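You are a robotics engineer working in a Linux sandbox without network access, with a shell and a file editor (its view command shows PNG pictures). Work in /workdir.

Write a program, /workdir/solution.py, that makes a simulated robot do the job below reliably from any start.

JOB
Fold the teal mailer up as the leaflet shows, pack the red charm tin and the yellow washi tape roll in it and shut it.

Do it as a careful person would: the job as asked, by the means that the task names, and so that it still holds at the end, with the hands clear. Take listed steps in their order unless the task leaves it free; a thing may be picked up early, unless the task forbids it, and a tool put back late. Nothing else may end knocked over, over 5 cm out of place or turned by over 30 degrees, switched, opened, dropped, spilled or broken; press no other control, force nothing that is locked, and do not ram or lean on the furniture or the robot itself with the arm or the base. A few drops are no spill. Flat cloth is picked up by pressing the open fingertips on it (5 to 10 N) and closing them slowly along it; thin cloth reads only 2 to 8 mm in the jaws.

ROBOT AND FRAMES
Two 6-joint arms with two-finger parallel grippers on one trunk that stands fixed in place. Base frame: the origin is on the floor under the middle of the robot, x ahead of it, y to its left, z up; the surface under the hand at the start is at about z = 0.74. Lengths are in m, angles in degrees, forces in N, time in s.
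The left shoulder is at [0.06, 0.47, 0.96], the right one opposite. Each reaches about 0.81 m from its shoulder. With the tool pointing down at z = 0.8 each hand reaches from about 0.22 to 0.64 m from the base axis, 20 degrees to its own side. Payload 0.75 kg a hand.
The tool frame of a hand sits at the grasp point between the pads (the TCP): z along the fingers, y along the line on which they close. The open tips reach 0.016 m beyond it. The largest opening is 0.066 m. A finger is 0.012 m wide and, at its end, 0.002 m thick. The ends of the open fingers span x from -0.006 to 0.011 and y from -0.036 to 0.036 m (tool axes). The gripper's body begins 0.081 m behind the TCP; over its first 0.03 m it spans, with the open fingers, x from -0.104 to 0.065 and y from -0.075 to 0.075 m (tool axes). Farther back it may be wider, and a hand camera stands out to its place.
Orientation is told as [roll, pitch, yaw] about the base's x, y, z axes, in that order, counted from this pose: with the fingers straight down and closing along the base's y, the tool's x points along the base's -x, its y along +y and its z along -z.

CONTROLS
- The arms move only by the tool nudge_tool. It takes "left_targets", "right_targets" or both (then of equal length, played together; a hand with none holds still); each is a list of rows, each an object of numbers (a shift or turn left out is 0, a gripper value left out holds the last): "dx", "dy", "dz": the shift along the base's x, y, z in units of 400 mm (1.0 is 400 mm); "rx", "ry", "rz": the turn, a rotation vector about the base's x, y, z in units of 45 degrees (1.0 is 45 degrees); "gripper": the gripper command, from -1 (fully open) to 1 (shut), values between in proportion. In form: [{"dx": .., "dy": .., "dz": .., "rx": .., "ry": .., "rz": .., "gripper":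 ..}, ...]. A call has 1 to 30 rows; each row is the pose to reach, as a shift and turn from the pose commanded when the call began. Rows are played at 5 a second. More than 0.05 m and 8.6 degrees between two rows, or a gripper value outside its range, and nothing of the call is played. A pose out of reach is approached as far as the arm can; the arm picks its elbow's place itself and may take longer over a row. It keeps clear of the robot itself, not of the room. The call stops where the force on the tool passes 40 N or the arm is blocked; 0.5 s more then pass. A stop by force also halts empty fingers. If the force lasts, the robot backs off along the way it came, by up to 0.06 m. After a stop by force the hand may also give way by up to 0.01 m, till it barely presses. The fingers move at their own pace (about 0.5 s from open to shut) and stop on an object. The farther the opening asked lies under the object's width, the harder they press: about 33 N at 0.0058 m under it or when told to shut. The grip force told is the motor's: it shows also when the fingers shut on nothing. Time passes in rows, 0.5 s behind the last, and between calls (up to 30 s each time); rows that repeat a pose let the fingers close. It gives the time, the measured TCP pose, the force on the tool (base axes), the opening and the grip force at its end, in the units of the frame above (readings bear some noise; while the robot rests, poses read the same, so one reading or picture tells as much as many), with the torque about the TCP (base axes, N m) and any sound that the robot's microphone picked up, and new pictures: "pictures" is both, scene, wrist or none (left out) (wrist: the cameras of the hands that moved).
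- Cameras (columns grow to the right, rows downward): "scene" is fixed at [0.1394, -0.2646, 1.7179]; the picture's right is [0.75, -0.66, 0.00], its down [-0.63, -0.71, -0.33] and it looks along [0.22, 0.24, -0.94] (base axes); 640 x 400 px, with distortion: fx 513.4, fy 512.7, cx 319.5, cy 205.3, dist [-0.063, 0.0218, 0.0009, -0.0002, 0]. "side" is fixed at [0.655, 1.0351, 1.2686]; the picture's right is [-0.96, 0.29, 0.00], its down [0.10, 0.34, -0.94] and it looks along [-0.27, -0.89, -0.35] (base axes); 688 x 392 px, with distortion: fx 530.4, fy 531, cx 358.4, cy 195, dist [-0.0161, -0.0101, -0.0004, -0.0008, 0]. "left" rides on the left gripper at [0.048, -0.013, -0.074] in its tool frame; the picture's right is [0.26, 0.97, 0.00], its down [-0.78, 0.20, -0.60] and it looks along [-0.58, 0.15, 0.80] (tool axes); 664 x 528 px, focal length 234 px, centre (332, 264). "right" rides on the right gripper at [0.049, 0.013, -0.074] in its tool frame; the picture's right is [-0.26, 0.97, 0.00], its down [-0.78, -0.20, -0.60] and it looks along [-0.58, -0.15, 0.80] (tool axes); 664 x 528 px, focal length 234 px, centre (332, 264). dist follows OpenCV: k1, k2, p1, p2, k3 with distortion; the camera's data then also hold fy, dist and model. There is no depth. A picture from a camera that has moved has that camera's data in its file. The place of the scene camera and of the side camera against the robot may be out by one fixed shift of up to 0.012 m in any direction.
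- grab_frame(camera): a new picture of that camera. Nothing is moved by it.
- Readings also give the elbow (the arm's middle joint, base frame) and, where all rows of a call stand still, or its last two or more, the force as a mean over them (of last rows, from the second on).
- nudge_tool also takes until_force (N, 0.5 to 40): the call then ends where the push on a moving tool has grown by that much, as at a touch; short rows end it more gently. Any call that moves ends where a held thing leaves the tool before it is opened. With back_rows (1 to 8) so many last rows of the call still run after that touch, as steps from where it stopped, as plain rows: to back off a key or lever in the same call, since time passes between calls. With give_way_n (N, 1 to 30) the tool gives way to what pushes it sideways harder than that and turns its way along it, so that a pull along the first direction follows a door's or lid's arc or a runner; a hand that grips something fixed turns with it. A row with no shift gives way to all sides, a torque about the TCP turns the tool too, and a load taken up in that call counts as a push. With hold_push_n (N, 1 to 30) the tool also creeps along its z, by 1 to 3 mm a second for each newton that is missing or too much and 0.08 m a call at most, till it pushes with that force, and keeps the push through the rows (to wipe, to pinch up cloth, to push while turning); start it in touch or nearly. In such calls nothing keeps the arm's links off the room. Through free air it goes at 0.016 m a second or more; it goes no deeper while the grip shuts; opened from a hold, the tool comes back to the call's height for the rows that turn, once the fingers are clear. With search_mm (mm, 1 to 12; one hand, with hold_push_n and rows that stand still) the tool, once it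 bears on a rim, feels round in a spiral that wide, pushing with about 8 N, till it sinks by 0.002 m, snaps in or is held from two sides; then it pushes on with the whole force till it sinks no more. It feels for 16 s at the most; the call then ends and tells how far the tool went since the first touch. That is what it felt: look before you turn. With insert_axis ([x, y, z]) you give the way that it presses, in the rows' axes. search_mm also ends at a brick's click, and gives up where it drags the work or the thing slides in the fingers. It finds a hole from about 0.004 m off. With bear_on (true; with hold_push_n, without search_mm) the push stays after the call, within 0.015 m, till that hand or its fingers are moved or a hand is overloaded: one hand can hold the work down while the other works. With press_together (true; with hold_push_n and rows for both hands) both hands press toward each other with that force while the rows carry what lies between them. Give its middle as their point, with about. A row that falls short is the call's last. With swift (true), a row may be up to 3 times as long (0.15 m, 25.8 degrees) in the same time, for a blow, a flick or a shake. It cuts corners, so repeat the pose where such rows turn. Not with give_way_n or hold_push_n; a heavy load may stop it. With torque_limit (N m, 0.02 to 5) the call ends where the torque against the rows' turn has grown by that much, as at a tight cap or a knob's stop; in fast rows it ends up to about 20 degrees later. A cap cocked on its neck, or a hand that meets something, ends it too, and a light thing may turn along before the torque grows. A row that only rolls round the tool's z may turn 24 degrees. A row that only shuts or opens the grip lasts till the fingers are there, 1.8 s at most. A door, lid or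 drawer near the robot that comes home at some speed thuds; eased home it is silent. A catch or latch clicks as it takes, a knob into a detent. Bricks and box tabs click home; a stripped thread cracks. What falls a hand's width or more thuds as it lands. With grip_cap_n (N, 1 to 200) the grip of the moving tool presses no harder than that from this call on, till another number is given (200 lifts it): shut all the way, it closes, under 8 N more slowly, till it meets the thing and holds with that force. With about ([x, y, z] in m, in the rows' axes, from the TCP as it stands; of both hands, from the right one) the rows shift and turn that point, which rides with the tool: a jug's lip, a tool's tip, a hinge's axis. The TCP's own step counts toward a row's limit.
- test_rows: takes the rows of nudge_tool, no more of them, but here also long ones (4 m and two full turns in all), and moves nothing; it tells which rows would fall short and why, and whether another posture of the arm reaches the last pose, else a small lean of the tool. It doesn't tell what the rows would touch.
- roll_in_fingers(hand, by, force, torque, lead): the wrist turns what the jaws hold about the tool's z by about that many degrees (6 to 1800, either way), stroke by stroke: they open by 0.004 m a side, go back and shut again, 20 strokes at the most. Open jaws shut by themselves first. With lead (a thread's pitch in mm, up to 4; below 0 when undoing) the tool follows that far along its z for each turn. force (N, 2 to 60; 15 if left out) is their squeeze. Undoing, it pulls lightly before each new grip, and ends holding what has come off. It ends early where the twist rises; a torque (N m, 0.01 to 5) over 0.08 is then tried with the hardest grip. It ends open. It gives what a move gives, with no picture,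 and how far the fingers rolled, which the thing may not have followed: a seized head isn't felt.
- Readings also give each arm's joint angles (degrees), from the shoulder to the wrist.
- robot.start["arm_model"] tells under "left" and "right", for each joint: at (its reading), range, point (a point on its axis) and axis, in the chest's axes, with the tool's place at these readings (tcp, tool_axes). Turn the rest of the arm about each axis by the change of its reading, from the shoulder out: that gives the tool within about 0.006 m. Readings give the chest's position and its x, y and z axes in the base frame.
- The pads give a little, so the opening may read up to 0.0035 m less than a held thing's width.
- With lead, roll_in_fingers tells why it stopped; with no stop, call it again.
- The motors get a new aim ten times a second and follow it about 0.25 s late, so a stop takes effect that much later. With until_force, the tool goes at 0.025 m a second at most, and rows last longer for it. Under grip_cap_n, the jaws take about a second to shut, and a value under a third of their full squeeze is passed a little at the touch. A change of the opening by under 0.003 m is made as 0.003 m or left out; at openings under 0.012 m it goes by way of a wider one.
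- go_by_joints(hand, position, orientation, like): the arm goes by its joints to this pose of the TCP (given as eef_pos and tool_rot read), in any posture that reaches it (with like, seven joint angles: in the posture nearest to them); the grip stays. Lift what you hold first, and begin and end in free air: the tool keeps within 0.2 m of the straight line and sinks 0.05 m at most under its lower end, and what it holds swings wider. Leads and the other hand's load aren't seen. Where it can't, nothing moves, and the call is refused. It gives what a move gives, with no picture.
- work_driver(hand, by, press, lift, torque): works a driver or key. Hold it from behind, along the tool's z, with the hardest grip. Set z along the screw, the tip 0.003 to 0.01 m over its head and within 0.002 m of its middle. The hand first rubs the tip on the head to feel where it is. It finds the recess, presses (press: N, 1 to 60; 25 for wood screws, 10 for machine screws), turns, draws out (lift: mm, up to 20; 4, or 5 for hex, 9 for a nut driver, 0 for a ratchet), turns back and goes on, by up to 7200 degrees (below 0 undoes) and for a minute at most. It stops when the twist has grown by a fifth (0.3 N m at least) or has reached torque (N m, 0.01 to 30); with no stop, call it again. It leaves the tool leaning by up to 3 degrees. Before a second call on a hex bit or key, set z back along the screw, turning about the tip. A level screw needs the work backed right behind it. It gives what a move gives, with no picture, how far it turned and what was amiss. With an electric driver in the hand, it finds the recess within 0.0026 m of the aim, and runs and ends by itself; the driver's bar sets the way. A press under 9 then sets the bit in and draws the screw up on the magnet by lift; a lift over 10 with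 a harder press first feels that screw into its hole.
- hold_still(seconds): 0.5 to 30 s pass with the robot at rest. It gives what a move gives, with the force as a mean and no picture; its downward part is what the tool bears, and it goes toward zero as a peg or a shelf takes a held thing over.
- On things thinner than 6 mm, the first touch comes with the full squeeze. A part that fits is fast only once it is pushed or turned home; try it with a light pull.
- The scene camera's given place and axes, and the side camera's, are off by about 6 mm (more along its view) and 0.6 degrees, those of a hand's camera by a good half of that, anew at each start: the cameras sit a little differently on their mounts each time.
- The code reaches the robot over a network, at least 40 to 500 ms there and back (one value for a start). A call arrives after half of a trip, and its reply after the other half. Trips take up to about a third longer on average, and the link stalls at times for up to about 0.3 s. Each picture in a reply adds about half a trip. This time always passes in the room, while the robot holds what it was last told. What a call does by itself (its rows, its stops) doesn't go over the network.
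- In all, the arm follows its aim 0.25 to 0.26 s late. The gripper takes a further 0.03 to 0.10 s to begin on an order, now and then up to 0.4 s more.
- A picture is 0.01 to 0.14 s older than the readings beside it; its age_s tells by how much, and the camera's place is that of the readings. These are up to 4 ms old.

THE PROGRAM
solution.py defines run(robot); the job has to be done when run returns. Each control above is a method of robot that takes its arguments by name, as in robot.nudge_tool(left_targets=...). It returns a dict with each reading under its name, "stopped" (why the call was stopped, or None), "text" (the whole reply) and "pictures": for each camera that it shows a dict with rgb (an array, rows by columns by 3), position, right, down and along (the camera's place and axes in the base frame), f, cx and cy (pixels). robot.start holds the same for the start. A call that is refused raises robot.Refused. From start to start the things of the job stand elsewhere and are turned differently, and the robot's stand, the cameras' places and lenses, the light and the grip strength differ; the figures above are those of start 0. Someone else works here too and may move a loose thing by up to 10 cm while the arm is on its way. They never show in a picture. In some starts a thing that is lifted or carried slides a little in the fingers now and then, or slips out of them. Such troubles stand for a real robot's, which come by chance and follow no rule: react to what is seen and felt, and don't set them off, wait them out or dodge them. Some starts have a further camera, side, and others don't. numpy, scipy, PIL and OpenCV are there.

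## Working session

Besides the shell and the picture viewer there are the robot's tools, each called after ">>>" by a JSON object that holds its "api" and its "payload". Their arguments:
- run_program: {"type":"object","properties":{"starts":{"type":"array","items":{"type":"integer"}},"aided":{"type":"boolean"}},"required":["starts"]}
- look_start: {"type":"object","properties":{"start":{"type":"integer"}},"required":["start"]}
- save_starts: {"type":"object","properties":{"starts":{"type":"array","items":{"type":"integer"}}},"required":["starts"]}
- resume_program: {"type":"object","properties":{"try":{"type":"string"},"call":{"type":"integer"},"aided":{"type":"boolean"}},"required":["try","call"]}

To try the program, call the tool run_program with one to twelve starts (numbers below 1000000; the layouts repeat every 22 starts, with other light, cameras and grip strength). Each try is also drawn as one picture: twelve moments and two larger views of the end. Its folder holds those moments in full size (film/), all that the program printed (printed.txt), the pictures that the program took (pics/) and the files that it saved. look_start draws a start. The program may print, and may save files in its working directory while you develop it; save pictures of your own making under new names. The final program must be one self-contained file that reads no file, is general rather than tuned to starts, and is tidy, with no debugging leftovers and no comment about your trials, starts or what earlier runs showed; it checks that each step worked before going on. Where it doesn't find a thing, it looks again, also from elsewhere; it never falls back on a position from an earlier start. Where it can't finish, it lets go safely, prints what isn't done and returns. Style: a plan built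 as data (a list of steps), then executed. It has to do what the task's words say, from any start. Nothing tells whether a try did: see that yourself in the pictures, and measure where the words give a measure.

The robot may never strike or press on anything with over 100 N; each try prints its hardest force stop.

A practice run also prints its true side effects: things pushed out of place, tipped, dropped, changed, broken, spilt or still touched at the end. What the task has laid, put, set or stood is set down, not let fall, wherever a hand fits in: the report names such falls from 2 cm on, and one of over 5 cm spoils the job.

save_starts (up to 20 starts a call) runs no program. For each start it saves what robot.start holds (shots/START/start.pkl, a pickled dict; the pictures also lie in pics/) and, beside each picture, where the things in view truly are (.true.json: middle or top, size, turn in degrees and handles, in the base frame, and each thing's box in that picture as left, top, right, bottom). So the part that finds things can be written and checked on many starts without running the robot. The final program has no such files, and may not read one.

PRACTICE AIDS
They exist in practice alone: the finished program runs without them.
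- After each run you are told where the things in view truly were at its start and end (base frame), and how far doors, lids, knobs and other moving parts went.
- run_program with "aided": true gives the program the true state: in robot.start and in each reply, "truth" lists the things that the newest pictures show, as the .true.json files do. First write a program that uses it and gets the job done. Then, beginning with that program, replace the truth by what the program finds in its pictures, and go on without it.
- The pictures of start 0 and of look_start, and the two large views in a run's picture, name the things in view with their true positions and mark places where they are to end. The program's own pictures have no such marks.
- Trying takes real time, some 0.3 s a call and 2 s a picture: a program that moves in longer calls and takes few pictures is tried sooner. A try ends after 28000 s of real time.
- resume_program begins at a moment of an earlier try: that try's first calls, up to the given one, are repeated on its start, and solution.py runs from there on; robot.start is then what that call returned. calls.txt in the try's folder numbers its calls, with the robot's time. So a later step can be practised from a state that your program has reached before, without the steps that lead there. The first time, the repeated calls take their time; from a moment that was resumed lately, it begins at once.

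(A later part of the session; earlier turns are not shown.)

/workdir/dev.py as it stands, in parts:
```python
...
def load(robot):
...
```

```bash
cd /workdir; cat src/4_steps.py
```

```text
# ---------------------------------------------------------------- looking about

def upright_pinch(tilt=0):
    """Axes for jaws that close across a side wall, leaning away from the lid."""
    return rot(-Y, np.interp(tilt, [0, 10, 20, 30, 45], [22, 21, 16, 10, 0])) @ tool(90, tilt, np.interp(tilt, [8, 20, 35, 45], [0, 22, 22, 0]))


OVER_BOX = tool(180, 12, 180)


def stand_off(hand):
    hand.jump(hand.fixed(vec(np.clip(hand.rig.world.place[0] - 20, 300, 400), 215, 125), tool(90, 25, -90)))
    if hand.width < WIDE - 5:
        hand.grip(WIDE)


def survey(rig, creases=()):
    for hand in rig.hands.values():
        stand_off(hand)
    rig.look("scene", *SIGN, creases=creases)


def find_blank(rig):
    for hand in rig.hands.values():
        hand.jump(hand.fixed(vec(320, 290, 200), tool(90, 15, -90)))
    rig.world = World()
    views = rig.shoot("scene", *SIGN)
    rig.world.search(views[0], np.arange(-180, 180, 8))
    rig.world = rig.world.fitted(views[:1]).revised(views)


def calibrate(rig):
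    """Views the flat blank from the postures that the hands will work in."""
    for hand in rig.hands.values():
        for at, axes in (((330, 170, 70), tool(90, 42)), ((330, 100, 70), upright_pinch()), ((370, 120, 110), OVER_BOX),
                         ((350, 80, 170), tool(90, 18, -90))):
            hand.jump(hand.fixed(vec(*at), axes))
            rig.look(hand.side, slip=0)
        stand_off(hand)


def withdraw(rig):
    """Lets go and backs both hands out along their fingers."""
    for hand in sorted(rig.hands.values(), key=lambda hand: hand.bearing):
        hand.bearing = 0
        hand.take_stock()
        way = hand.now()
        if way.at[1] < 200 or way.at[2] < 100:
            clear = way.backed(70)
            aside = clear.moved(np.maximum(vec(-np.inf, 210, 120) - clear.at, 0))
            for ways in ([way.moved(gap=min(hand.width + 12, WIDE))] * 2 + [clear], [aside]):
                with suppress(Failed, rig.robot.Refused):
                    hand.go(*ways, step=15)


# ---------------------------------------------------------------- bringing the mailer within reach

def rolled(world, side):
    angles = world.angles
    return angles[f"{side} outer"] > 80 and angles[f"{side} top"] + angles[f"{side} inner"] > 165


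def is_latched(side, rig):
    return f"{side} inner" in rig.locked


def drag(rig, station):
    """Slides the open mailer with a fingertip of each hand."""
    world, press = rig.world, 8
    turn, shift = wrap(station[2] - world.place[2]), vec(*(station - world.place)[:2], 0)
    spots = [(-30, 170), (0, 170), (35, 170)]
    if abs(world.angles["back"]) < 8:
        spots += [(0, 120), (35, 120), (85, 115), (180, 108)]

    def along(hand, way, t):
        A = rot(Z, SIGN[hand.side] * turn * t)
        return way.moved(A @ way.at - way.at + hand.frame()[1].T @ shift * t, axes=A @ way.axes)

    def room(hand, way):
        ends = np.array([hand.target(along(hand, way, t)).p for t in (0, 1)])
        reach = np.linalg.norm((ends - shoulder(hand.side))[:, :2], axis=1)
        return min(*(ends[:, 0] - 260), *(570 - reach), *(reach - 280))

    def pulling(hand, way, t):
        heading = along(hand, way, t + 0.01).at - along(hand, way, t).at
        return along(hand, way, t).moved(force=press * (0.3 * heading / np.linalg.norm(heading) - Z))

    ways = {}
    for side, hand in rig.hands.items():
        axes = rot(Z, -SIGN[side] * np.clip(world.place[2] + turn / 2, -10, 10)) @ tool(90, 5)
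        ways[hand] = max((Way(vec(u, v, CARD), axes, 0) for u, v in spots), key=partial(room, hand))
        hand.jump(ways[hand].moved(80 * Z))
    rig.touch(ways)
    shares = np.linspace(0, 1, int(max(np.linalg.norm(shift) / 20, abs(turn) / 8)) + 2)
    rig.move({hand: [hand.aimed().moved(force=-press * Z)] + [pulling(hand, hand.aimed(), t) for t in shares] for hand in ways}, step=12, rest=2)
    rig.move({hand: [hand.now().moved(force=-2 * Z), hand.now().moved(60 * Z)] for hand in ways}, rest=0)
    world.suppose(station)


def carry(hand, station):
    """Slides the box by a finished side wall."""
    way = Way(vec(-14, 85, 38), upright_pinch(), 34)
    hand.jump(way.moved((-20, 0, 62)))
    hand.go(way.moved((-13, 0, 42)), way, step=12)
    hand.grip(0)
    hand.rig.world.suppose(station)
    hand.go(way.moved(gap=0), step=12, turn=3)
    hand.grip(30)
    hand.shift((-15, 0, 55), (-30, 90, 75), rest=0)


def bring(rig, station):
    for _ in range(4):
        if (np.abs(rig.world.place - station) < (14, 20, 7)).all():
            return
        finished = [hand for hand in rig.hands.values() if is_latched(hand.side, rig)]
        if finished:
            carry(max(finished, key=lambda hand: SIGN[hand.side] * -rig.world.place[1]), station)
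        else:
            drag(rig, station)
        survey(rig)
    raise Failed("the mailer would not slide to where the hands reach it")


# ---------------------------------------------------------------- front and back wall

BACK_HINGE, FRONT_HINGE = vec(56.5, 0, 1.5), vec(-56.5, 0, 1.5)


def spoke(out, angle):
    return out * cos(angle) + Z * sin(angle)


def hold_down(hand, at=(-8, 14), axes=leaning(100, 24, 180)):
    way = Way(vec(*at, CARD), axes, 0)
    hand.jump(way.moved((-15, 170 - at[1], 100)))
    hand.go(way.moved((-15, 25, 85)), way.moved(30 * Z), rest=0)
    hand.hold(way)


def leave(hand):
    hand.release()
    hand.shift((-10, 5, 35), (-25, 20, 70), (-30, 200 - hand.aimed().at[1], 85), rest=0)


def prise(hand, creases, hinge, out, radius, axes, push, lift, goals=(12, 24, 36), fade=0.0, enough=7):
    """Lifts a flat flap by friction: one fingertip pushes on its cut edge and rides up in an arc."""
    rig, finger = hand.rig, WIDE / 2 * np.sign(axes[:, 1] @ out)
    beside = Way(vec(*hinge, 0) + (radius + 9) * out, axes, WIDE, finger)
    hand.jump(beside.moved(45 * Z))
    for _ in range(4):
        rig.look(hand.side, creases=creases)
        if sum(rig.world.angles[name] for name in creases) > enough:
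            return
        hand.go(beside.moved(25 * Z), rest=0)
        rig.touch({hand: beside})
        hand.go(beside.moved(-9 * out, force=-push * out - 4 * Z), step=4, rest=2, share=1.12)
        centre, angle = (hand.now(finger).at - radius * out) * [1, 1, 0], 0
        for goal in goals:
            force = min(goal / 18, 1) * lift * spoke(out, goal + 90) - push * (1 - fade * goal) * spoke(out, (angle + goal) / 2)
            hand.go(replace(beside, at=centre + radius * spoke(out, goal), force=force), step=4)
            arm = hand.now(finger).at - centre
            angle = np.degrees(np.arctan2(arm[2], arm @ out))
        hand.go(replace(beside, at=centre + radius * spoke(out, angle) + 10 * out), beside.moved(8 * out + (goals[-1] + 8) * Z), step=10)
        rig.world.expect({creases[0]: 0.5 * goals[-1]})
    raise Failed(f"the {creases[0]} would not come off the table")


def tip_back_wall(hand):
    """Gets a finger under the back ear and raises the back wall far enough for the ear to be gripped."""
    def under(angle, v=68, **settings):
        turned = min(angle, 90)
        return Way(BACK_HINGE + 42 * spoke(X, angle - 4) + v * Y, tool(90, 48 + turned / 15, -turned), WIDE, WIDE / 2, **settings)

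    def flat(*at, **settings):
        return replace(under(0), at=vec(*at), **settings)

    hold_down(hand.other, (-25, 20), leaning(98, 15, -163))
    prise(hand, [f"{hand.side} back ear"], (80, 85), Y, 52, tool(90, 12), 6, 1.7)
    hand.jump(flat(88, 165, 25))
    hand.rig.touch({hand: flat(88, 150, 0)})
    hand.go(flat(88, 150, 5), flat(90, 130, 4), flat(96, 100, 3.5, force=-Y), flat(98, 70, 5, force=Z - 4 * Y), step=8)
    hand.go(*(under(angle, force=spoke(X, angle + 90) * min(1 + angle / 25, 4)) for angle in range(20, 101, 20)), step=8, turn=5)
    hand.rig.wait(2)
    hand.go(under(72), under(46, 72), under(46, 160).moved(30 * Z), under(46, 200).moved(60 * Z), step=14, rest=0)
    leave(hand.other)


def raise_back_wall(hand):
    """Grips the back ear, carries the mailer forward by it and folds the wall far over, so that it stays up."""
    def pinch(wall, ear, gap=0, strain=0):
        A = rot(-Y, wall) @ rot(X, ear)
        moment = strain * min(0.1 + (wall - 60) * 0.0025, 0.35)
        axes = A @ rot(Z, 43) @ [[0, 0, -1], [1, 0, 0], [0, -1, 0]]
        return Way(BACK_HINGE + 85 * Y + A @ [28, 31, 0], axes, gap, force=-Z * moment / 0.113, moment=-Y * moment)

    world = hand.rig.world
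    way = pinch(world.angles["back"] + 4, world.angles[f"{hand.side} back ear"] - 3, 36)
    hand.jump(way.backed(70), flipped=True)
    hand.go(way.backed(50), way, step=12)
    hand.grip(0)
    hand.go(pinch(70, 10, strain=1), pinch(72, 10).moved(2 * Z), step=12, turn=5, rest=0)
    world.suppose(WALL_STATION)
    hand.go(pinch(72, 10).moved(2 * Z), pinch(75, 8, strain=1), step=12, turn=5)
    hand.go(*(pinch(*angles, strain=1) for angles in ((95, 0), (120, -10), (135, -18), (151, -25))), turn=5)
    hand.rig.wait(10)
    hand.go(pinch(135, -18), pinch(115, -5), pinch(92, 8))
    hand.grip(30)
    hand.go(pinch(92, 8, 30).backed(70), rest=0)


def raise_front_wall(hand):
    def behind(radius, angle, rise=0, push=(0, 0, 0)):
        axes = rot(-X, 15) @ tool(180, 22, -90)
        return Way(FRONT_HINGE + radius * spoke(-X, angle) + vec(0, -20, rise), axes, WIDE, -WIDE / 2, push)

    hold_down(hand.other, (5, 68), leaning(86, 38, 22))
    prise(hand, ["front"], (-56.5, -42), -X, 58.5, rot(-X, 18) @ tool(180, 12, -90), 8, 3.5)
    hand.go(behind(70, 0, 20), behind(68, 0, 4), behind(53, 0, 4, 2 * X), behind(42, 25, 0, 3.6 * X), step=6)
    hand.go(*(behind(42, angle - 3, 0, spoke(-X, angle + 90) * (1.8 + angle / 36)) for angle in (50, 75, 100, 125, 155)), step=8)
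    hand.rig.wait(10)
    hand.go(behind(42, 125), behind(42, 100), behind(42, 75), behind(42, 75, 60), step=10, rest=0)
    hand.shift((20, 200, 20), rest=0)
    leave(hand.other)


# ---------------------------------------------------------------- ears and side walls

EAR_FOLDED, WALL_UPRIGHT = 76, 83


def fold_ear(hand, wall):
    """Sweeps an ear far inwards with the shut fingers, low down by its root."""
    def against(lean, ear, height=None, push=0):
        u, t = (1 if wall == "back" else -1), np.clip(ear / 140, 0, 1)
        height = height or np.interp(ear, [0, 85, 136], [18 + 4 * u, 17 + u, 12])
        at = BACK_HINGE + 85 * Y + rot(-Y, lean) @ [height, 40 * cos(ear), 40 * sin(ear)]
        axes = leaning(102 + 14 * t, np.interp(ear, [0, 85, 136], [52, 44, 47]), 3 * t) if u > 0 else leaning(96 - 8 * t, 41, 32 * t)
        return Way(at * [u, 1, 1], axes, 0, force=push * vec(-u * cos(ear), -sin(ear), -0.7 * (ear > 90)))

    lean, start = hand.rig.world.angles[wall], hand.rig.world.angles[f"{hand.side} {wall} ear"] - 35
    way = against(lean, min(start, 30))
    hand.jump(way.moved((0, 45, 30)))
    hand.go(way.moved((0, 30, 10)), way, step=12, rest=0)
    hand.go(*(against(min(lean + ear / 10, 87), ear, push=0.5 + ear / 79) for ear in (0, 30, 60, 85, 110, 140) if ear > min(start, 30)), step=9)
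    hand.rig.wait(4)
    hand.go(against(85, 100, 12), against(85, 60, 16), against(85, 60, 16).moved((0, 35, 30)), step=12, rest=0)


def fold_ears(hand):
    hold_down(hand.other)
    for wall in ("back", "front"):
        if hand.rig.world.angles[f"{hand.side} {wall} ear"] < EAR_FOLDED:
            fold_ear(hand, wall)
    hand.shift((0, 40, 50), rest=0)
    leave(hand.other)


def straighten_walls(hand):
    """Nudges the walls upright again; the back one by way of the lid's wing."""
    hold_down(hand.other)
    if hand.rig.world.angles["front"] < WALL_UPRIGHT + 2:
        way = Way(vec(-100, 60, 42), tool(90, 15), 0)
        hand.jump(way.moved((0, 60, 58)))
        hand.go(way.moved(40 * Z), way, way.moved(15 * X), step=14, rest=0)
        hand.go(way.moved(35 * X, force=2.5 * X), step=6, rest=2)
        hand.go(way.moved((15, 5, 3)), way.moved((20, 110, 68)), step=20, rest=0)
    if hand.rig.world.angles["back"] < WALL_UPRIGHT + 2:
        way = Way(vec(112, 110, 120), tool(80, 35, 50), 0)
        hand.jump(way.moved((-7, 65, 5)))
        hand.go(way, way.moved(-72 * X, force=-X), step=12, rest=2)
        hand.go(way.moved(-37 * X), way.moved((-37, 80, 15)), step=20, rest=0)
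    leave(hand.other)


def on_side(angle, radius, tilt, gap, finger, push=0, u=-15):
    """A fingertip at the side flap, which turns about the foot of the outer wall."""
    return Way(vec(u, 88.2, 1.5) + radius * spoke(Y, angle), tool(90, tilt), gap, finger * gap / 2, push * spoke(Y, angle + 90))


def raise_side(hand):
    """Lifts the side flap and folds it past upright, so that it rests high enough for a finger to get behind."""
    hold_down(hand.other)
    prise(hand, [f"{hand.side} inner", f"{hand.side} top"], (-10, 150.5), Y, 61, tool(90, 12), 8, 2.5, (12, 24, 36, 50), 1 / 120, 10)
    hand.go(on_side(10, 140, 42, WIDE, 1), on_side(1.2, 136, 42, WIDE, 1), step=12, rest=0)
    arc = ((1.5, 115, 42, WIDE), (5, 98, 42, WIDE), (15, 86, 42, WIDE), (40, 82, 40, 60), (70, 80, 38, 50), (98, 80, 38, 40))
    hand.go(*(on_side(*point, 1, 1 + point[0] / 100) for point in arc), step=9)
    hand.rig.wait(2)
    hand.go(*(on_side(angle, radius, 42, 50, 1) for angle, radius in ((70, 85), (45, 95), (30, 140))), step=14, rest=0)


def roll_side(hand):
    """One finger rolls the inner wall over and down while the other backs the outer wall."""
    def rolling(bend, along, tilt, u):
        at, axes = vec(u, 82, 60.6) + rot(X, bend) @ [0, 1.5, along], upright_pinch(tilt)
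        gap = np.clip((89.7 - at[1]) / axes[1, 1], 0, WIDE)
        hand.go(Way(at, axes, gap, -gap / 2, -2.5 * sin(bend) * Z), step=5, turn=3)
        if np.abs(hand.lag()).max() > 18:
            raise Failed(f"the {hand.side} inner wall jammed")

    hand.go(on_side(36, 125, 50, WIDE, -1), on_side(42, 95, 50, WIDE, -1), step=14, rest=0)
    hand.go(*(on_side(angle, 80, 50, WIDE, -1, 1 + angle / 100, u) for angle, u in ((55, -17), (80, -20), (105, -24))), step=8)
    for point in ((75, 36, 48, -22), (90, 38, 41, -20), (105, 42, 33, -17), (120, 46, 24, -13)):
        rolling(*point)
    leave(hand.other)
    for point in ((135, 49, 14, -12), (148, 51, 5, -11), (158, 52, 0, -10)):
        rolling(*point)


def latch_side(hand):
    """A low pinch brings the tabs over their slots and, eased and slid down, draws them in; a press on the
    inner edge of the wall's top seats it."""
    rig, side = hand.rig, hand.side
    home = {f"{side} {name}": 90 for name in ("outer", "top", "inner", "front ear", "back ear")}
    for gap in (20, 13, 0, 15):
        hand.go(Way(vec(-10, min(89.7 - gap / 2, 85), 19), upright_pinch(), gap), turn=2, rest=2)
    rig.world.expect(home, 2)
    rig.look(side, slip=10)
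    hand.go(Way(vec(-7, 85, 21), upright_pinch()), step=6)
    hand.grip(0)
    hand.grip(0, squeeze=9)
    way = hand.now()
    hand.go(way.moved(force=-7 * Z), way.moved(-3 * Z, force=-10 * Z), step=3, rest=3)
    hand.go(hand.now())
    hand.grip(14)
    hand.go(way.moved(gap=14), way.moved(gap=44), way.moved(gap=44), way.moved(60 * Z))
    rig.look(side, slip=6)
    way = Way(vec(-25, 59, 55), upright_pinch(42), 0)
    hand.go(way.moved((0, 5, 35)), way.moved(8 * Z), rest=0)
    hand.go(way.moved(force=-14 * Z), step=4, rest=3)
    hand.go(way.moved(25 * Z), way.moved((0, 111, 55)), rest=0)
    if "click" in rig.heard:
        rig.locked.update(home)


def fold_side(hand):
    hand.rig.heard = ""
    if rolled(hand.rig.world, hand.side):
        above = Way(vec(-6, 76, 85), upright_pinch(), 40)
        hand.jump(above)
        hand.go(above, above.moved(-66 * Z), step=12)
    else:
        raise_side(hand)
        roll_side(hand)
    latch_side(hand)


# ---------------------------------------------------------------- the tin and the tape roll

Grip = namedtuple("Grip", "offset open width turns")
LIKE = 0.56
PLACES_IN_BOX = {TIN: vec(4, -22, CARD), TAPE: vec(4, 43, CARD)}
GRIPS = {TIN: Grip(0, WIDE, 48, (0, 180)), TAPE: Grip(20, 26, 9, (0, 45, -45, 90, -90))}


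def find(rig, thing):
    """Looks for a thing in the last pictures, then from over one part of the table after another."""
    vantages = [(hand, at) for at in ((330, 300, 170), (380, 150, 240), (400, 400, 170), (300, 200, 200)) for hand in rig.hands.values()]
    views = rig.views
    for hand, at in vantages:
        seen = max(rig.world.spot(view, thing) for view in views)
        if seen.likeness > LIKE:
            return seen
        hand.jump(hand.fixed(vec(*at), tool(90, 5, -20)))
        views = rig.shoot("scene", hand.side)
        stand_off(hand)
    raise Failed(f"the {thing.name} is nowhere to be seen")


def grasp_at(hand, thing, seen):
    """Of the ways to take the thing, the one that leaves the wrist most room."""
    grip, (origin, A) = GRIPS[thing], hand.frame()
    middle = A.T @ (vec(*seen.place, TABLE + 5) - origin)
    yaw = SIGN[hand.side] * (seen.yaw - hand.rig.world.place[2]) * any(thing.half)
    ways = [Way(middle - rot(Z, yaw + turn) @ Y * grip.offset, rot(Z, yaw + turn) @ OVER_BOX, grip.open) for turn in grip.turns]
    return min(ways, key=lambda way: np.abs(postures(hand.side, *hand.target(way)[:2])[0][[3, 5]]).max())


def check_held(hand, thing):
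    if not -5 < hand.width - GRIPS[thing].width < 8:
        raise Failed(f"the {thing.name} is not in the fingers")


def take(rig, thing):
    """Hovers over the thing until it is seen to lie where expected, and grips it."""
    seen = find(rig, thing)
    for _ in range(5):
        hand = rig.hands["left" if seen.place[1] > 0 else "right"]
        hand.jump(grasp_at(hand, thing, seen).moved(60 * Z))
        earlier, seen = seen, rig.world.spot(rig.shoot(hand.side)[0], thing)
        if seen.likeness < LIKE:
            stand_off(hand)
            seen = find(rig, thing)
        elif np.linalg.norm(np.subtract(seen.place, earlier.place)) < 12:
            way = grasp_at(hand, thing, seen)
            hand.go(way.moved(30 * Z), way, step=10, turn=8, rest=2)
            hand.grip(0)
            check_held(hand, thing)
            return hand
    raise Failed(f"the {thing.name} does not stay where it is seen")


def set_down(hand, thing, way):
    check_held(hand, thing)
    hand.go(way.moved(10 * Z), way.moved(force=-2 * Z), step=10, rest=2)
    hand.grip(hand.width + 10)


def is_clear(thing, rig):
    return abs(find(rig, thing).place[1]) > 315


def clear_away(thing, rig):
    """Moves a thing out of the hands' way, just above the table."""
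    hand = take(rig, thing)
    start = hand.aimed()
    end = replace(start, at=hand.fixed(vec(370, 355 - GRIPS[thing].offset, 5), DOWN).at)
    hand.go(start.moved(10 * Z), end.moved(10 * Z), step=20, rest=0)
    set_down(hand, thing, end)
    hand.shift(60 * Z, rest=0)


def is_packed(thing, rig):
    origin, R = rig.world.frame()
    return (np.abs(R.T @ (vec(*find(rig, thing).place, TABLE) - origin))[:2] < (35, 60)).all()


def pack(thing, rig):
    hand = take(rig, thing)
    middle = hand.mirror @ PLACES_IN_BOX[thing]
    way = Way(middle + vec(0, -GRIPS[thing].offset, 5.5), OVER_BOX)
    start, beside = hand.aimed(), replace(way, at=vec(-8, 160, 15))
    hand.go(start.moved(10 * Z), beside, step=25, turn=7, rest=0)
    check_held(hand, thing)
    hand.go(beside.moved(62 * Z), way.moved((-8, 0, 69)), way.moved(15 * Z), step=25, rest=0)
    set_down(hand, thing, way)
    hand.go(way.moved((-5, 0, 30)), way.moved((-18, 0, 85)), way.moved((-30, 170, 95)), step=15, rest=0)


# ---------------------------------------------------------------- the lid

LID_HINGE, LID_LENGTH = vec(56.5, 0, 60.5), 109.8


def lid_angle(world):
    """From upright, 0, to shut, 90."""
    return world.angles["back"] + world.angles["lid"] - 90


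def on_lid(lid, along, off=1.5):
    return LID_HINGE + rot(-Y, lid) @ [off, 0, along]


def on_tuck(lid, tuck, along, off=1.5):
    return on_lid(lid, LID_LENGTH, 0) + rot(-Y, lid + tuck) @ [off, 0, along]


def crease_tuck(hand):
    """Pinches the tuck flap from the side and bends it, while the flat wings prop the lid on the walls."""
    def pinch(lid, tuck, gap=0, down=0):
        A = rot(-Y, lid + tuck)
        z, x = -A @ [0, cos(22), sin(22)], -A @ [0, sin(22), -cos(22)]
        return Way(on_tuck(lid, tuck, 27, 0) + 52 * Y, np.c_[x, np.cross(z, x), z], gap, force=-down * Z)

    world = hand.rig.world
    way = pinch(lid_angle(world), world.angles["tuck"], 40)
    hand.jump(way.backed(70))
    hand.go(way.backed(50), way, step=12)
    hand.grip(0)
    hand.go(*(pinch(lid, tuck, 0, down) for lid, tuck, down in ((7, 30, 1), (5, 60, 4), (0, 90, 7), (-4, 112, 8)) if tuck > world.angles["tuck"]), turn=5)
    hand.rig.wait(3)
    hand.go(pinch(0, 90, 0, 3), pinch(2, 66))
    hand.grip(30)
    hand.go(pinch(2, 66, 30).backed(60), pinch(2, 66, 30).moved((-30, 140, 20)), rest=0)


def fold_wing(hand):
    """Sweeps a wing far inwards while the other hand holds the box down by way of the tin."""
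    def against(wing, lid=0, out=30, push=0):
        t = np.clip(wing / 148, 0, 1)
        at = LID_HINGE + 2 * X + rot(-Y, lid - 2) @ (vec(0, 77, 27) + rot(Z, wing) @ [3.5, out, 0])
        return Way(at, leaning(54 + 62 * t, 64, 26 + 8 * t), 0, force=-push * vec(cos(wing), sin(wing), 0))

    holder = hand.other
    on_tin = Way(holder.mirror @ (PLACES_IN_BOX[TIN] + vec(-2, 5, TIN.height)), tool(168, 20, 172), 0)
    holder.jump(replace(on_tin, at=vec(-30, 170, 105)))
    holder.go(on_tin.moved((-32, 0, 79)), on_tin.moved((-8, 0, 40)), rest=0)
    holder.hold(on_tin, 13)
    start = min(hand.rig.world.angles[f"{hand.side} wing"] - 25, 40)
    way = against(start, out=32)
    hand.jump(way.moved((15, 70, 15)))
    hand.go(way.moved((10, 45, 8)), way, step=12, rest=0)
    arc = ((0, 0), (30, 4), (60, 4), (90, 0), (120, -4), (150, -8))
    hand.go(*(against(wing, lid, push=0.7 + wing / 43) for wing, lid in arc if wing > start), step=8)
    hand.rig.wait(5)
    hand.go(against(110, -3), against(80), against(55), against(55).moved((-5, 50, 15)), against(55).moved((-20, 90, 60)), step=12, rest=0)
    leave(holder)


def astride(tilt):
    """Axes for jaws that straddle the crease between lid and tuck, leaning towards the robot by `tilt`."""
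    return rot(-Y, tilt) @ tool(90, 22, -90)


def shut_lid(hand):
    """One fingertip on the tuck draws the lid down and curls the tuck into the box, which the other hand
    backs from behind; the second finger then presses the lid home."""
    def steering(lid, tuck, tilt, gap=62):
        at = on_tuck(lid, tuck, 28)
        levers = [np.cross(at - hinge, Y)[::2] for hinge in (on_tuck(lid, tuck, 0, 0), LID_HINGE)]
        forward, up = np.linalg.solve(levers, [2.5 * max(tuck - rest, 0), 3.8 * max(lid - start, 0)])
        return Way(at, astride(tilt), gap, -gap / 2, (forward, 0, up))

    def pressing(lid, along, tilt, gap, down):
        return Way(on_lid(lid, along), astride(tilt), gap, gap / 2, -down * Z)

    rig, backer, start, rest = hand.rig, hand.other, lid_angle(hand.rig.world), hand.rig.world.angles["tuck"]
    way = steering(start, rest, -3).moved(force=0 * Z)
    hand.jump(way.moved((-30, 128, 50)))
    hand.go(way.moved((-10, 10, 35)), way.moved(8 * Z), step=15, rest=0)
    hand.go(*(steering(lid, tuck, tilt) for lid, tuck, tilt in ((10, rest + 6, -3), (25, rest + 12, -3), (40, 76, -4), (52, 78, -6)) if lid > start), step=8)
    behind = Way(vec(59, 0, 50), leaning(62, 43, 120), 0)
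    backer.jump(behind.moved((30, 160, 50)))
    backer.go(behind.moved((25, 30, 15)), behind.moved(12 * X), step=20, rest=0)
    backer.go(behind, step=4)
    rig.world.expect({"lid": 50, "tuck": 80}, 5)
    rig.look(hand.side, backer.side, slip=5)
    for point in ((53, 90, -3, 56), (53, 105, 2, 50), (53, 118, 8, 46)):
        way = steering(*point)
        rig.move({hand: [way], backer: [backer.aimed().moved(force=-way.force[0] * X)]}, step=5, turn=4)
    rig.world.expect({"lid": 53, "tuck": 112}, 6)
    rig.look(hand.side, backer.side, slip=3)
    miss = hand.lag() * [1, 0, 1]
    for point in ((53, 118, 8, 46), (62, 118, 12, 46), (70, 113, 14, 46)):
        hand.go(steering(*point).moved(-miss), step=5, turn=4)
    rig.move({hand: [pressing(72, 66, 8, 48, 3), pressing(76, 68, 0, 64, 4)], backer: [backer.aimed()] * 2}, step=6, turn=4)
    backer.go(behind.moved(12 * X), behind.moved((25, 30, 15)), behind.moved((10, 190, 60)), rest=0)
    hand.go(pressing(84, 72, 0, WIDE, 5), pressing(91, 76, 0, WIDE, 9), step=6, turn=4)
    rig.wait(8)
    hand.shift(25 * Z, (0, 170, 100), rest=0)
```

```bash
cd /workdir; ls runs | tail -20; ls start0/pics; cat lg.sh ed.py; cat runs/063_start19/log.txt | cut -c1-220
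```

```text
052_start41
052_start63
053_start0
053_start13
053_start19
053_start7
054_start0
054_start19
054_start7
055_start0
055_start19
055_start7
056_start19
057_start19
058_start19
059_start19
060_start19
061_start19
062_start19
063_start19
000_left.json
000_left.png
000_right.json
000_right.png
000_scene.json
000_scene.png
000_side.json
000_side.png
#!/bin/bash
# compact log: lg.sh RUN [from_call]
for r in "$@"; do echo "== $r"; grep -E "LOOK|PRINT|####|GUARD|STOP|REFUSED|SPOT.*(left|right)|heard" runs/$r/log.txt | grep -v -E "^[0-9]{1,2} LOOK" | cut -c1-210; done
def sub(f,a,b):
    f={'1':'src/1_model.py','2':'src/2_sight.py','3':'src/3_motion.py','4':'src/4_steps.py','5':'src/5_plan.py'}.get(str(f),f)
    s=open('/workdir/'+f).read(); assert s.count(a)==1,(f,a,s.count(a)); open('/workdir/'+f,'w').write(s.replace(a,b))
479 816s shut_lid/jump right | 1,0,0  | F=90 B=89 T=60 eLF=90 eLB=90 oL=90 tL=93 iL=87 wL=92 eRF=90 eRB=90 oR=90 tR=92 iR=87 wR=92 
480 819s exp/shut_lid r:e(0,0,1) w62 14N | 1,0,0  |  
481 824s exp/shut_lid r:e(-1,-1,-1) w62 5N | 0,0,-1  | B=91 Lid=50 T=84 
482 827s shut_lid/jump left | 0,0,-1  |  
483 830s exp/shut_lid l:e(-1,-1,1) w0 10N | 0,0,-1  |  
484 831s exp/shut_lid l:e(1,0,1) w0 15N | 0,0,0  | T=82 
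486 LOOK rl 355,1,0 err [-2.3, 0.0, -0.3] ag [0.69, 0.89] 0.3s 
=== 486 looked
487 833s exp/shut_lid l:e(0,0,1) w0 10N r:e(-2,0,-1) w56 12N | 1,0,0  | Lid=55 T=88 
488 834s exp/shut_lid l:e(0,0,1) w0 11N r:e(-1,0,-2) w51 9N | 1,0,0  | T=106 
489 835s exp/shut_lid l:e(-1,1,1) w0 5N r:e(0,0,-2) w46 10N | 1,-1,1  | T=121 
491 LOOK rl 354,-1,1 err [-2.0, -1.1, -0.0] ag [0.72, 0.85] 0.4s Lid=57(54) T=112(121)
   GUARD tuck
492 837s exp/shut_lid r:e(2,2,-3) w46 11N | 1,-2,2  | Lid=50 
493 839s exp/shut_lid r:e(9,3,1) w46 8N | 1,-2,3  | Lid=53 T=128 
494 840s exp/shut_lid r:e(10,3,4) w47 11N | 1,-2,3  | Lid=64 T=130 
495 842s exp/shut_lid l:e(1,-1,3) w0 11N r:e(3,3,-3) w64 8N | -14,-2,2  | Lid=77 T=100 
496 844s exp/shut_lid l:e(2,-1,0) w0 9N | -14,-2,2  |  
497 846s exp/shut_lid r:e(8,3,3) w65 25N | -19,-2,2  | Lid=92 T=88 
498 855s exp/shut_lid  | -19,-2,2  |  
499 858s exp/shut_lid r:e(0,-1,0) w66 8N | -20,-2,2  |  
500 860s stand_off/jump left | -20,-2,2  |  
501 862s stand_off/grip l:e(0,0,-1) w66 7N | -20,-2,2  |  
502 863s stand_off/jump right | -20,-2,2  |  
505 LOOK slr 332,-2,3 err [-1.6, 1.5, 0.0] ag [0.54, 0.83, 0.77] 2.6s Lid=91(91) T=85(88)
=== 505 surveyed
506 887s run/exp  | 2,-1,0  |  
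507 888s stand_off/jump left | 2,-1,0  |  
508 888s stand_off/jump right | 2,-1,0  |  
511 LOOK slr 333,-1,3 err [-1.5, 2.0, 0.1] ag [0.54, 0.81, 0.81] 1.1s Lid=91(91) T=88(88)
=== 511 surveyed
```

View /workdir/start0/pics/000_scene.png

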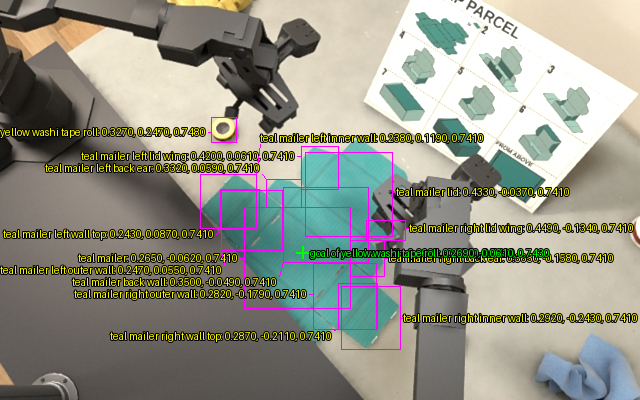

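```bash
cd /workdir; ls v pics | head -80; ls shots | head -30; ls runs | head -12; ls runs/001* runs/002* 2>/dev/null | head -40
```

```text
pics:

v:
a.png
b.png
cal19.pkl
cal41.pkl
cal63.pkl
dry16.txt
m.png
mosaic.npy
0
1
10
11
12
13
14
15
16
17
18
19
2
20
21
3
4
5
6
7
8
9
003_start16
004_start19
005_start19
006_start19
007_start19
008_start19
009_start4
009_start9
010_start4
010_start9
011_start4
012_start26
```

```bash
cd /workdir; ls shots/0 shots/0/pics; ls old | head -50; ls -d runs/00[0-9]*; ls runs/003_start16 runs/003_start16/pics | head -40
```

```text
shots/0:
pics
start.pkl

shots/0/pics:
000_left.json
000_left.png
000_left.true.json
000_right.json
000_right.png
000_right.true.json
000_scene.json
000_scene.png
000_scene.true.json
000_side.json
000_side.png
000_side.true.json
an1.py
an2.py
an3.py
e1.py
e10.py
e11.py
e12.py
e13.py
e14.py
e15.py
e16.py
e17.py
e18.py
e19.py
e2.py
e20.py
e21.py
e22.py
e23.py
e24.py
e25.py
e26.py
e27.py
e28.py
e29.py
e3.py
e4.py
e5.py
e6.py
e7.py
e8.py
e9.py
lib0.py
lib1.py
lib2.py
lib3.py
ov.py
p1.py
runs/003_start16
runs/004_start19
runs/005_start19
runs/006_start19
runs/007_start19
runs/008_start19
runs/009_start4
runs/009_start9
runs/003_start16:
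calls.txt
film
film.png
pics
printed.txt
solution.py

runs/003_start16/pics:
000_left.json
000_left.png
000_right.json
000_right.png
000_scene.json
000_scene.png
000_side.json
000_side.png
001_scene.json
001_scene.png
002_right.json
002_right.png
003_right.json
003_right.png
005_left.json
005_left.png
005_right.json
005_right.png
005_scene.json
005_scene.png
007_left.json
007_left.png
007_scene.json
007_scene.png
011_side.json
011_side.png
```

```bash
cd /workdir; python3 -c "
import cv2,numpy as np,pickle
ims=[]
for s in (0,3,7,19):
    st=pickle.load(open(f'shots/{s}/start.pkl','rb'))
    ims.append(st['pictures']['scene']['rgb'][:,:,::-1])
cv2.imwrite('v/a.png',np.vstack([np.hstack(ims[:2]),np.hstack(ims[2:])]))
"; ls runs/061_start19/pics | head -20
```

```text
306_right.json
306_right.png
307_scene.json
307_scene.png
308_left.json
308_left.png
309_right.json
309_right.png
315_left.json
315_left.png
325_left.json
325_left.png
352_left.json
352_left.png
361_scene.json
361_scene.png
362_left.json
362_left.png
363_right.json
363_right.png
```

View /workdir/v/a.png

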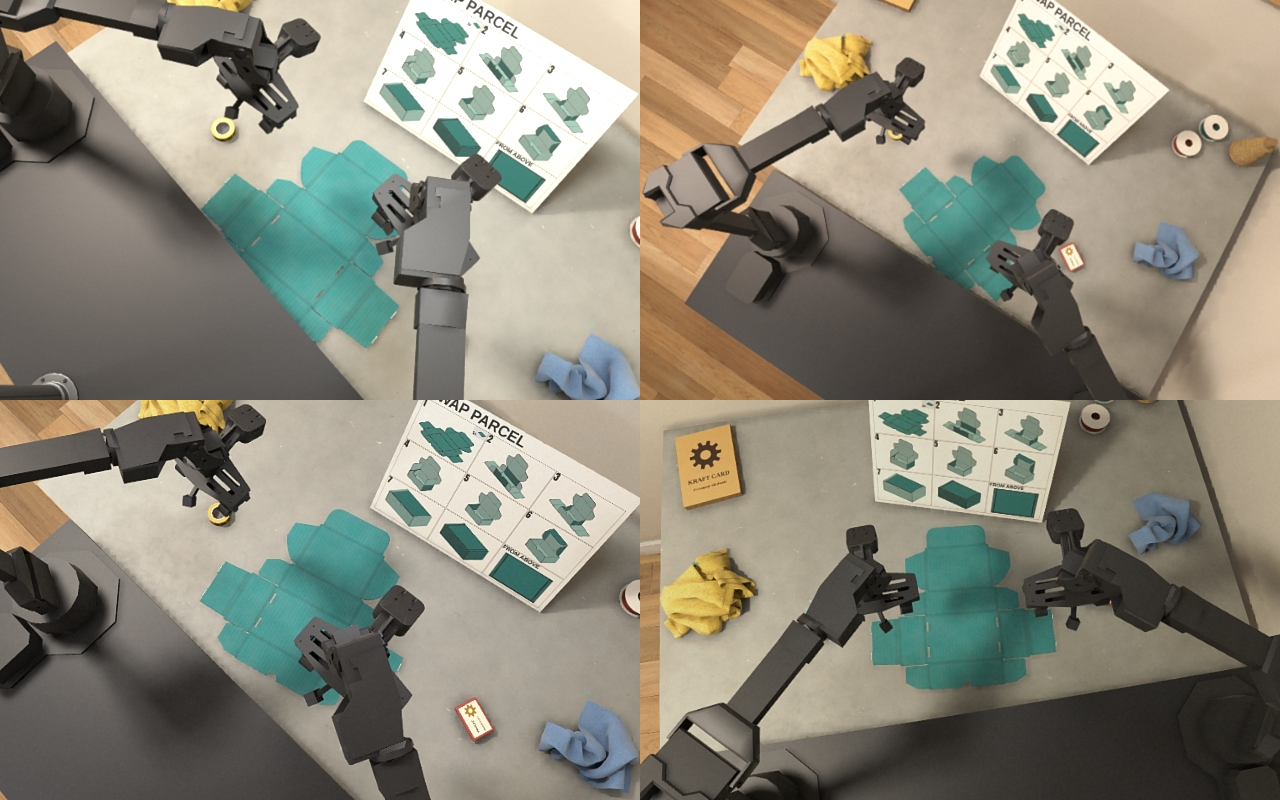

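```bash
cd /workdir; python3 -c "
import cv2,numpy as np,pickle
st=pickle.load(open('shots/7/start.pkl','rb'))
im=st['pictures']['scene']['rgb'][:,:,::-1]
src=np.float32([[430,-30],[660,95],[541,212],[371,107]])
dst=np.float32([[0,0],[1300,0],[1300,950],[0,950]])
H=cv2.getPerspectiveTransform(src,dst)
cv2.imwrite('v/a.png',cv2.warpPerspective(im,H,(1300,950),flags=cv2.INTER_LANCZOS4))
"
```

```text
(no output)
```

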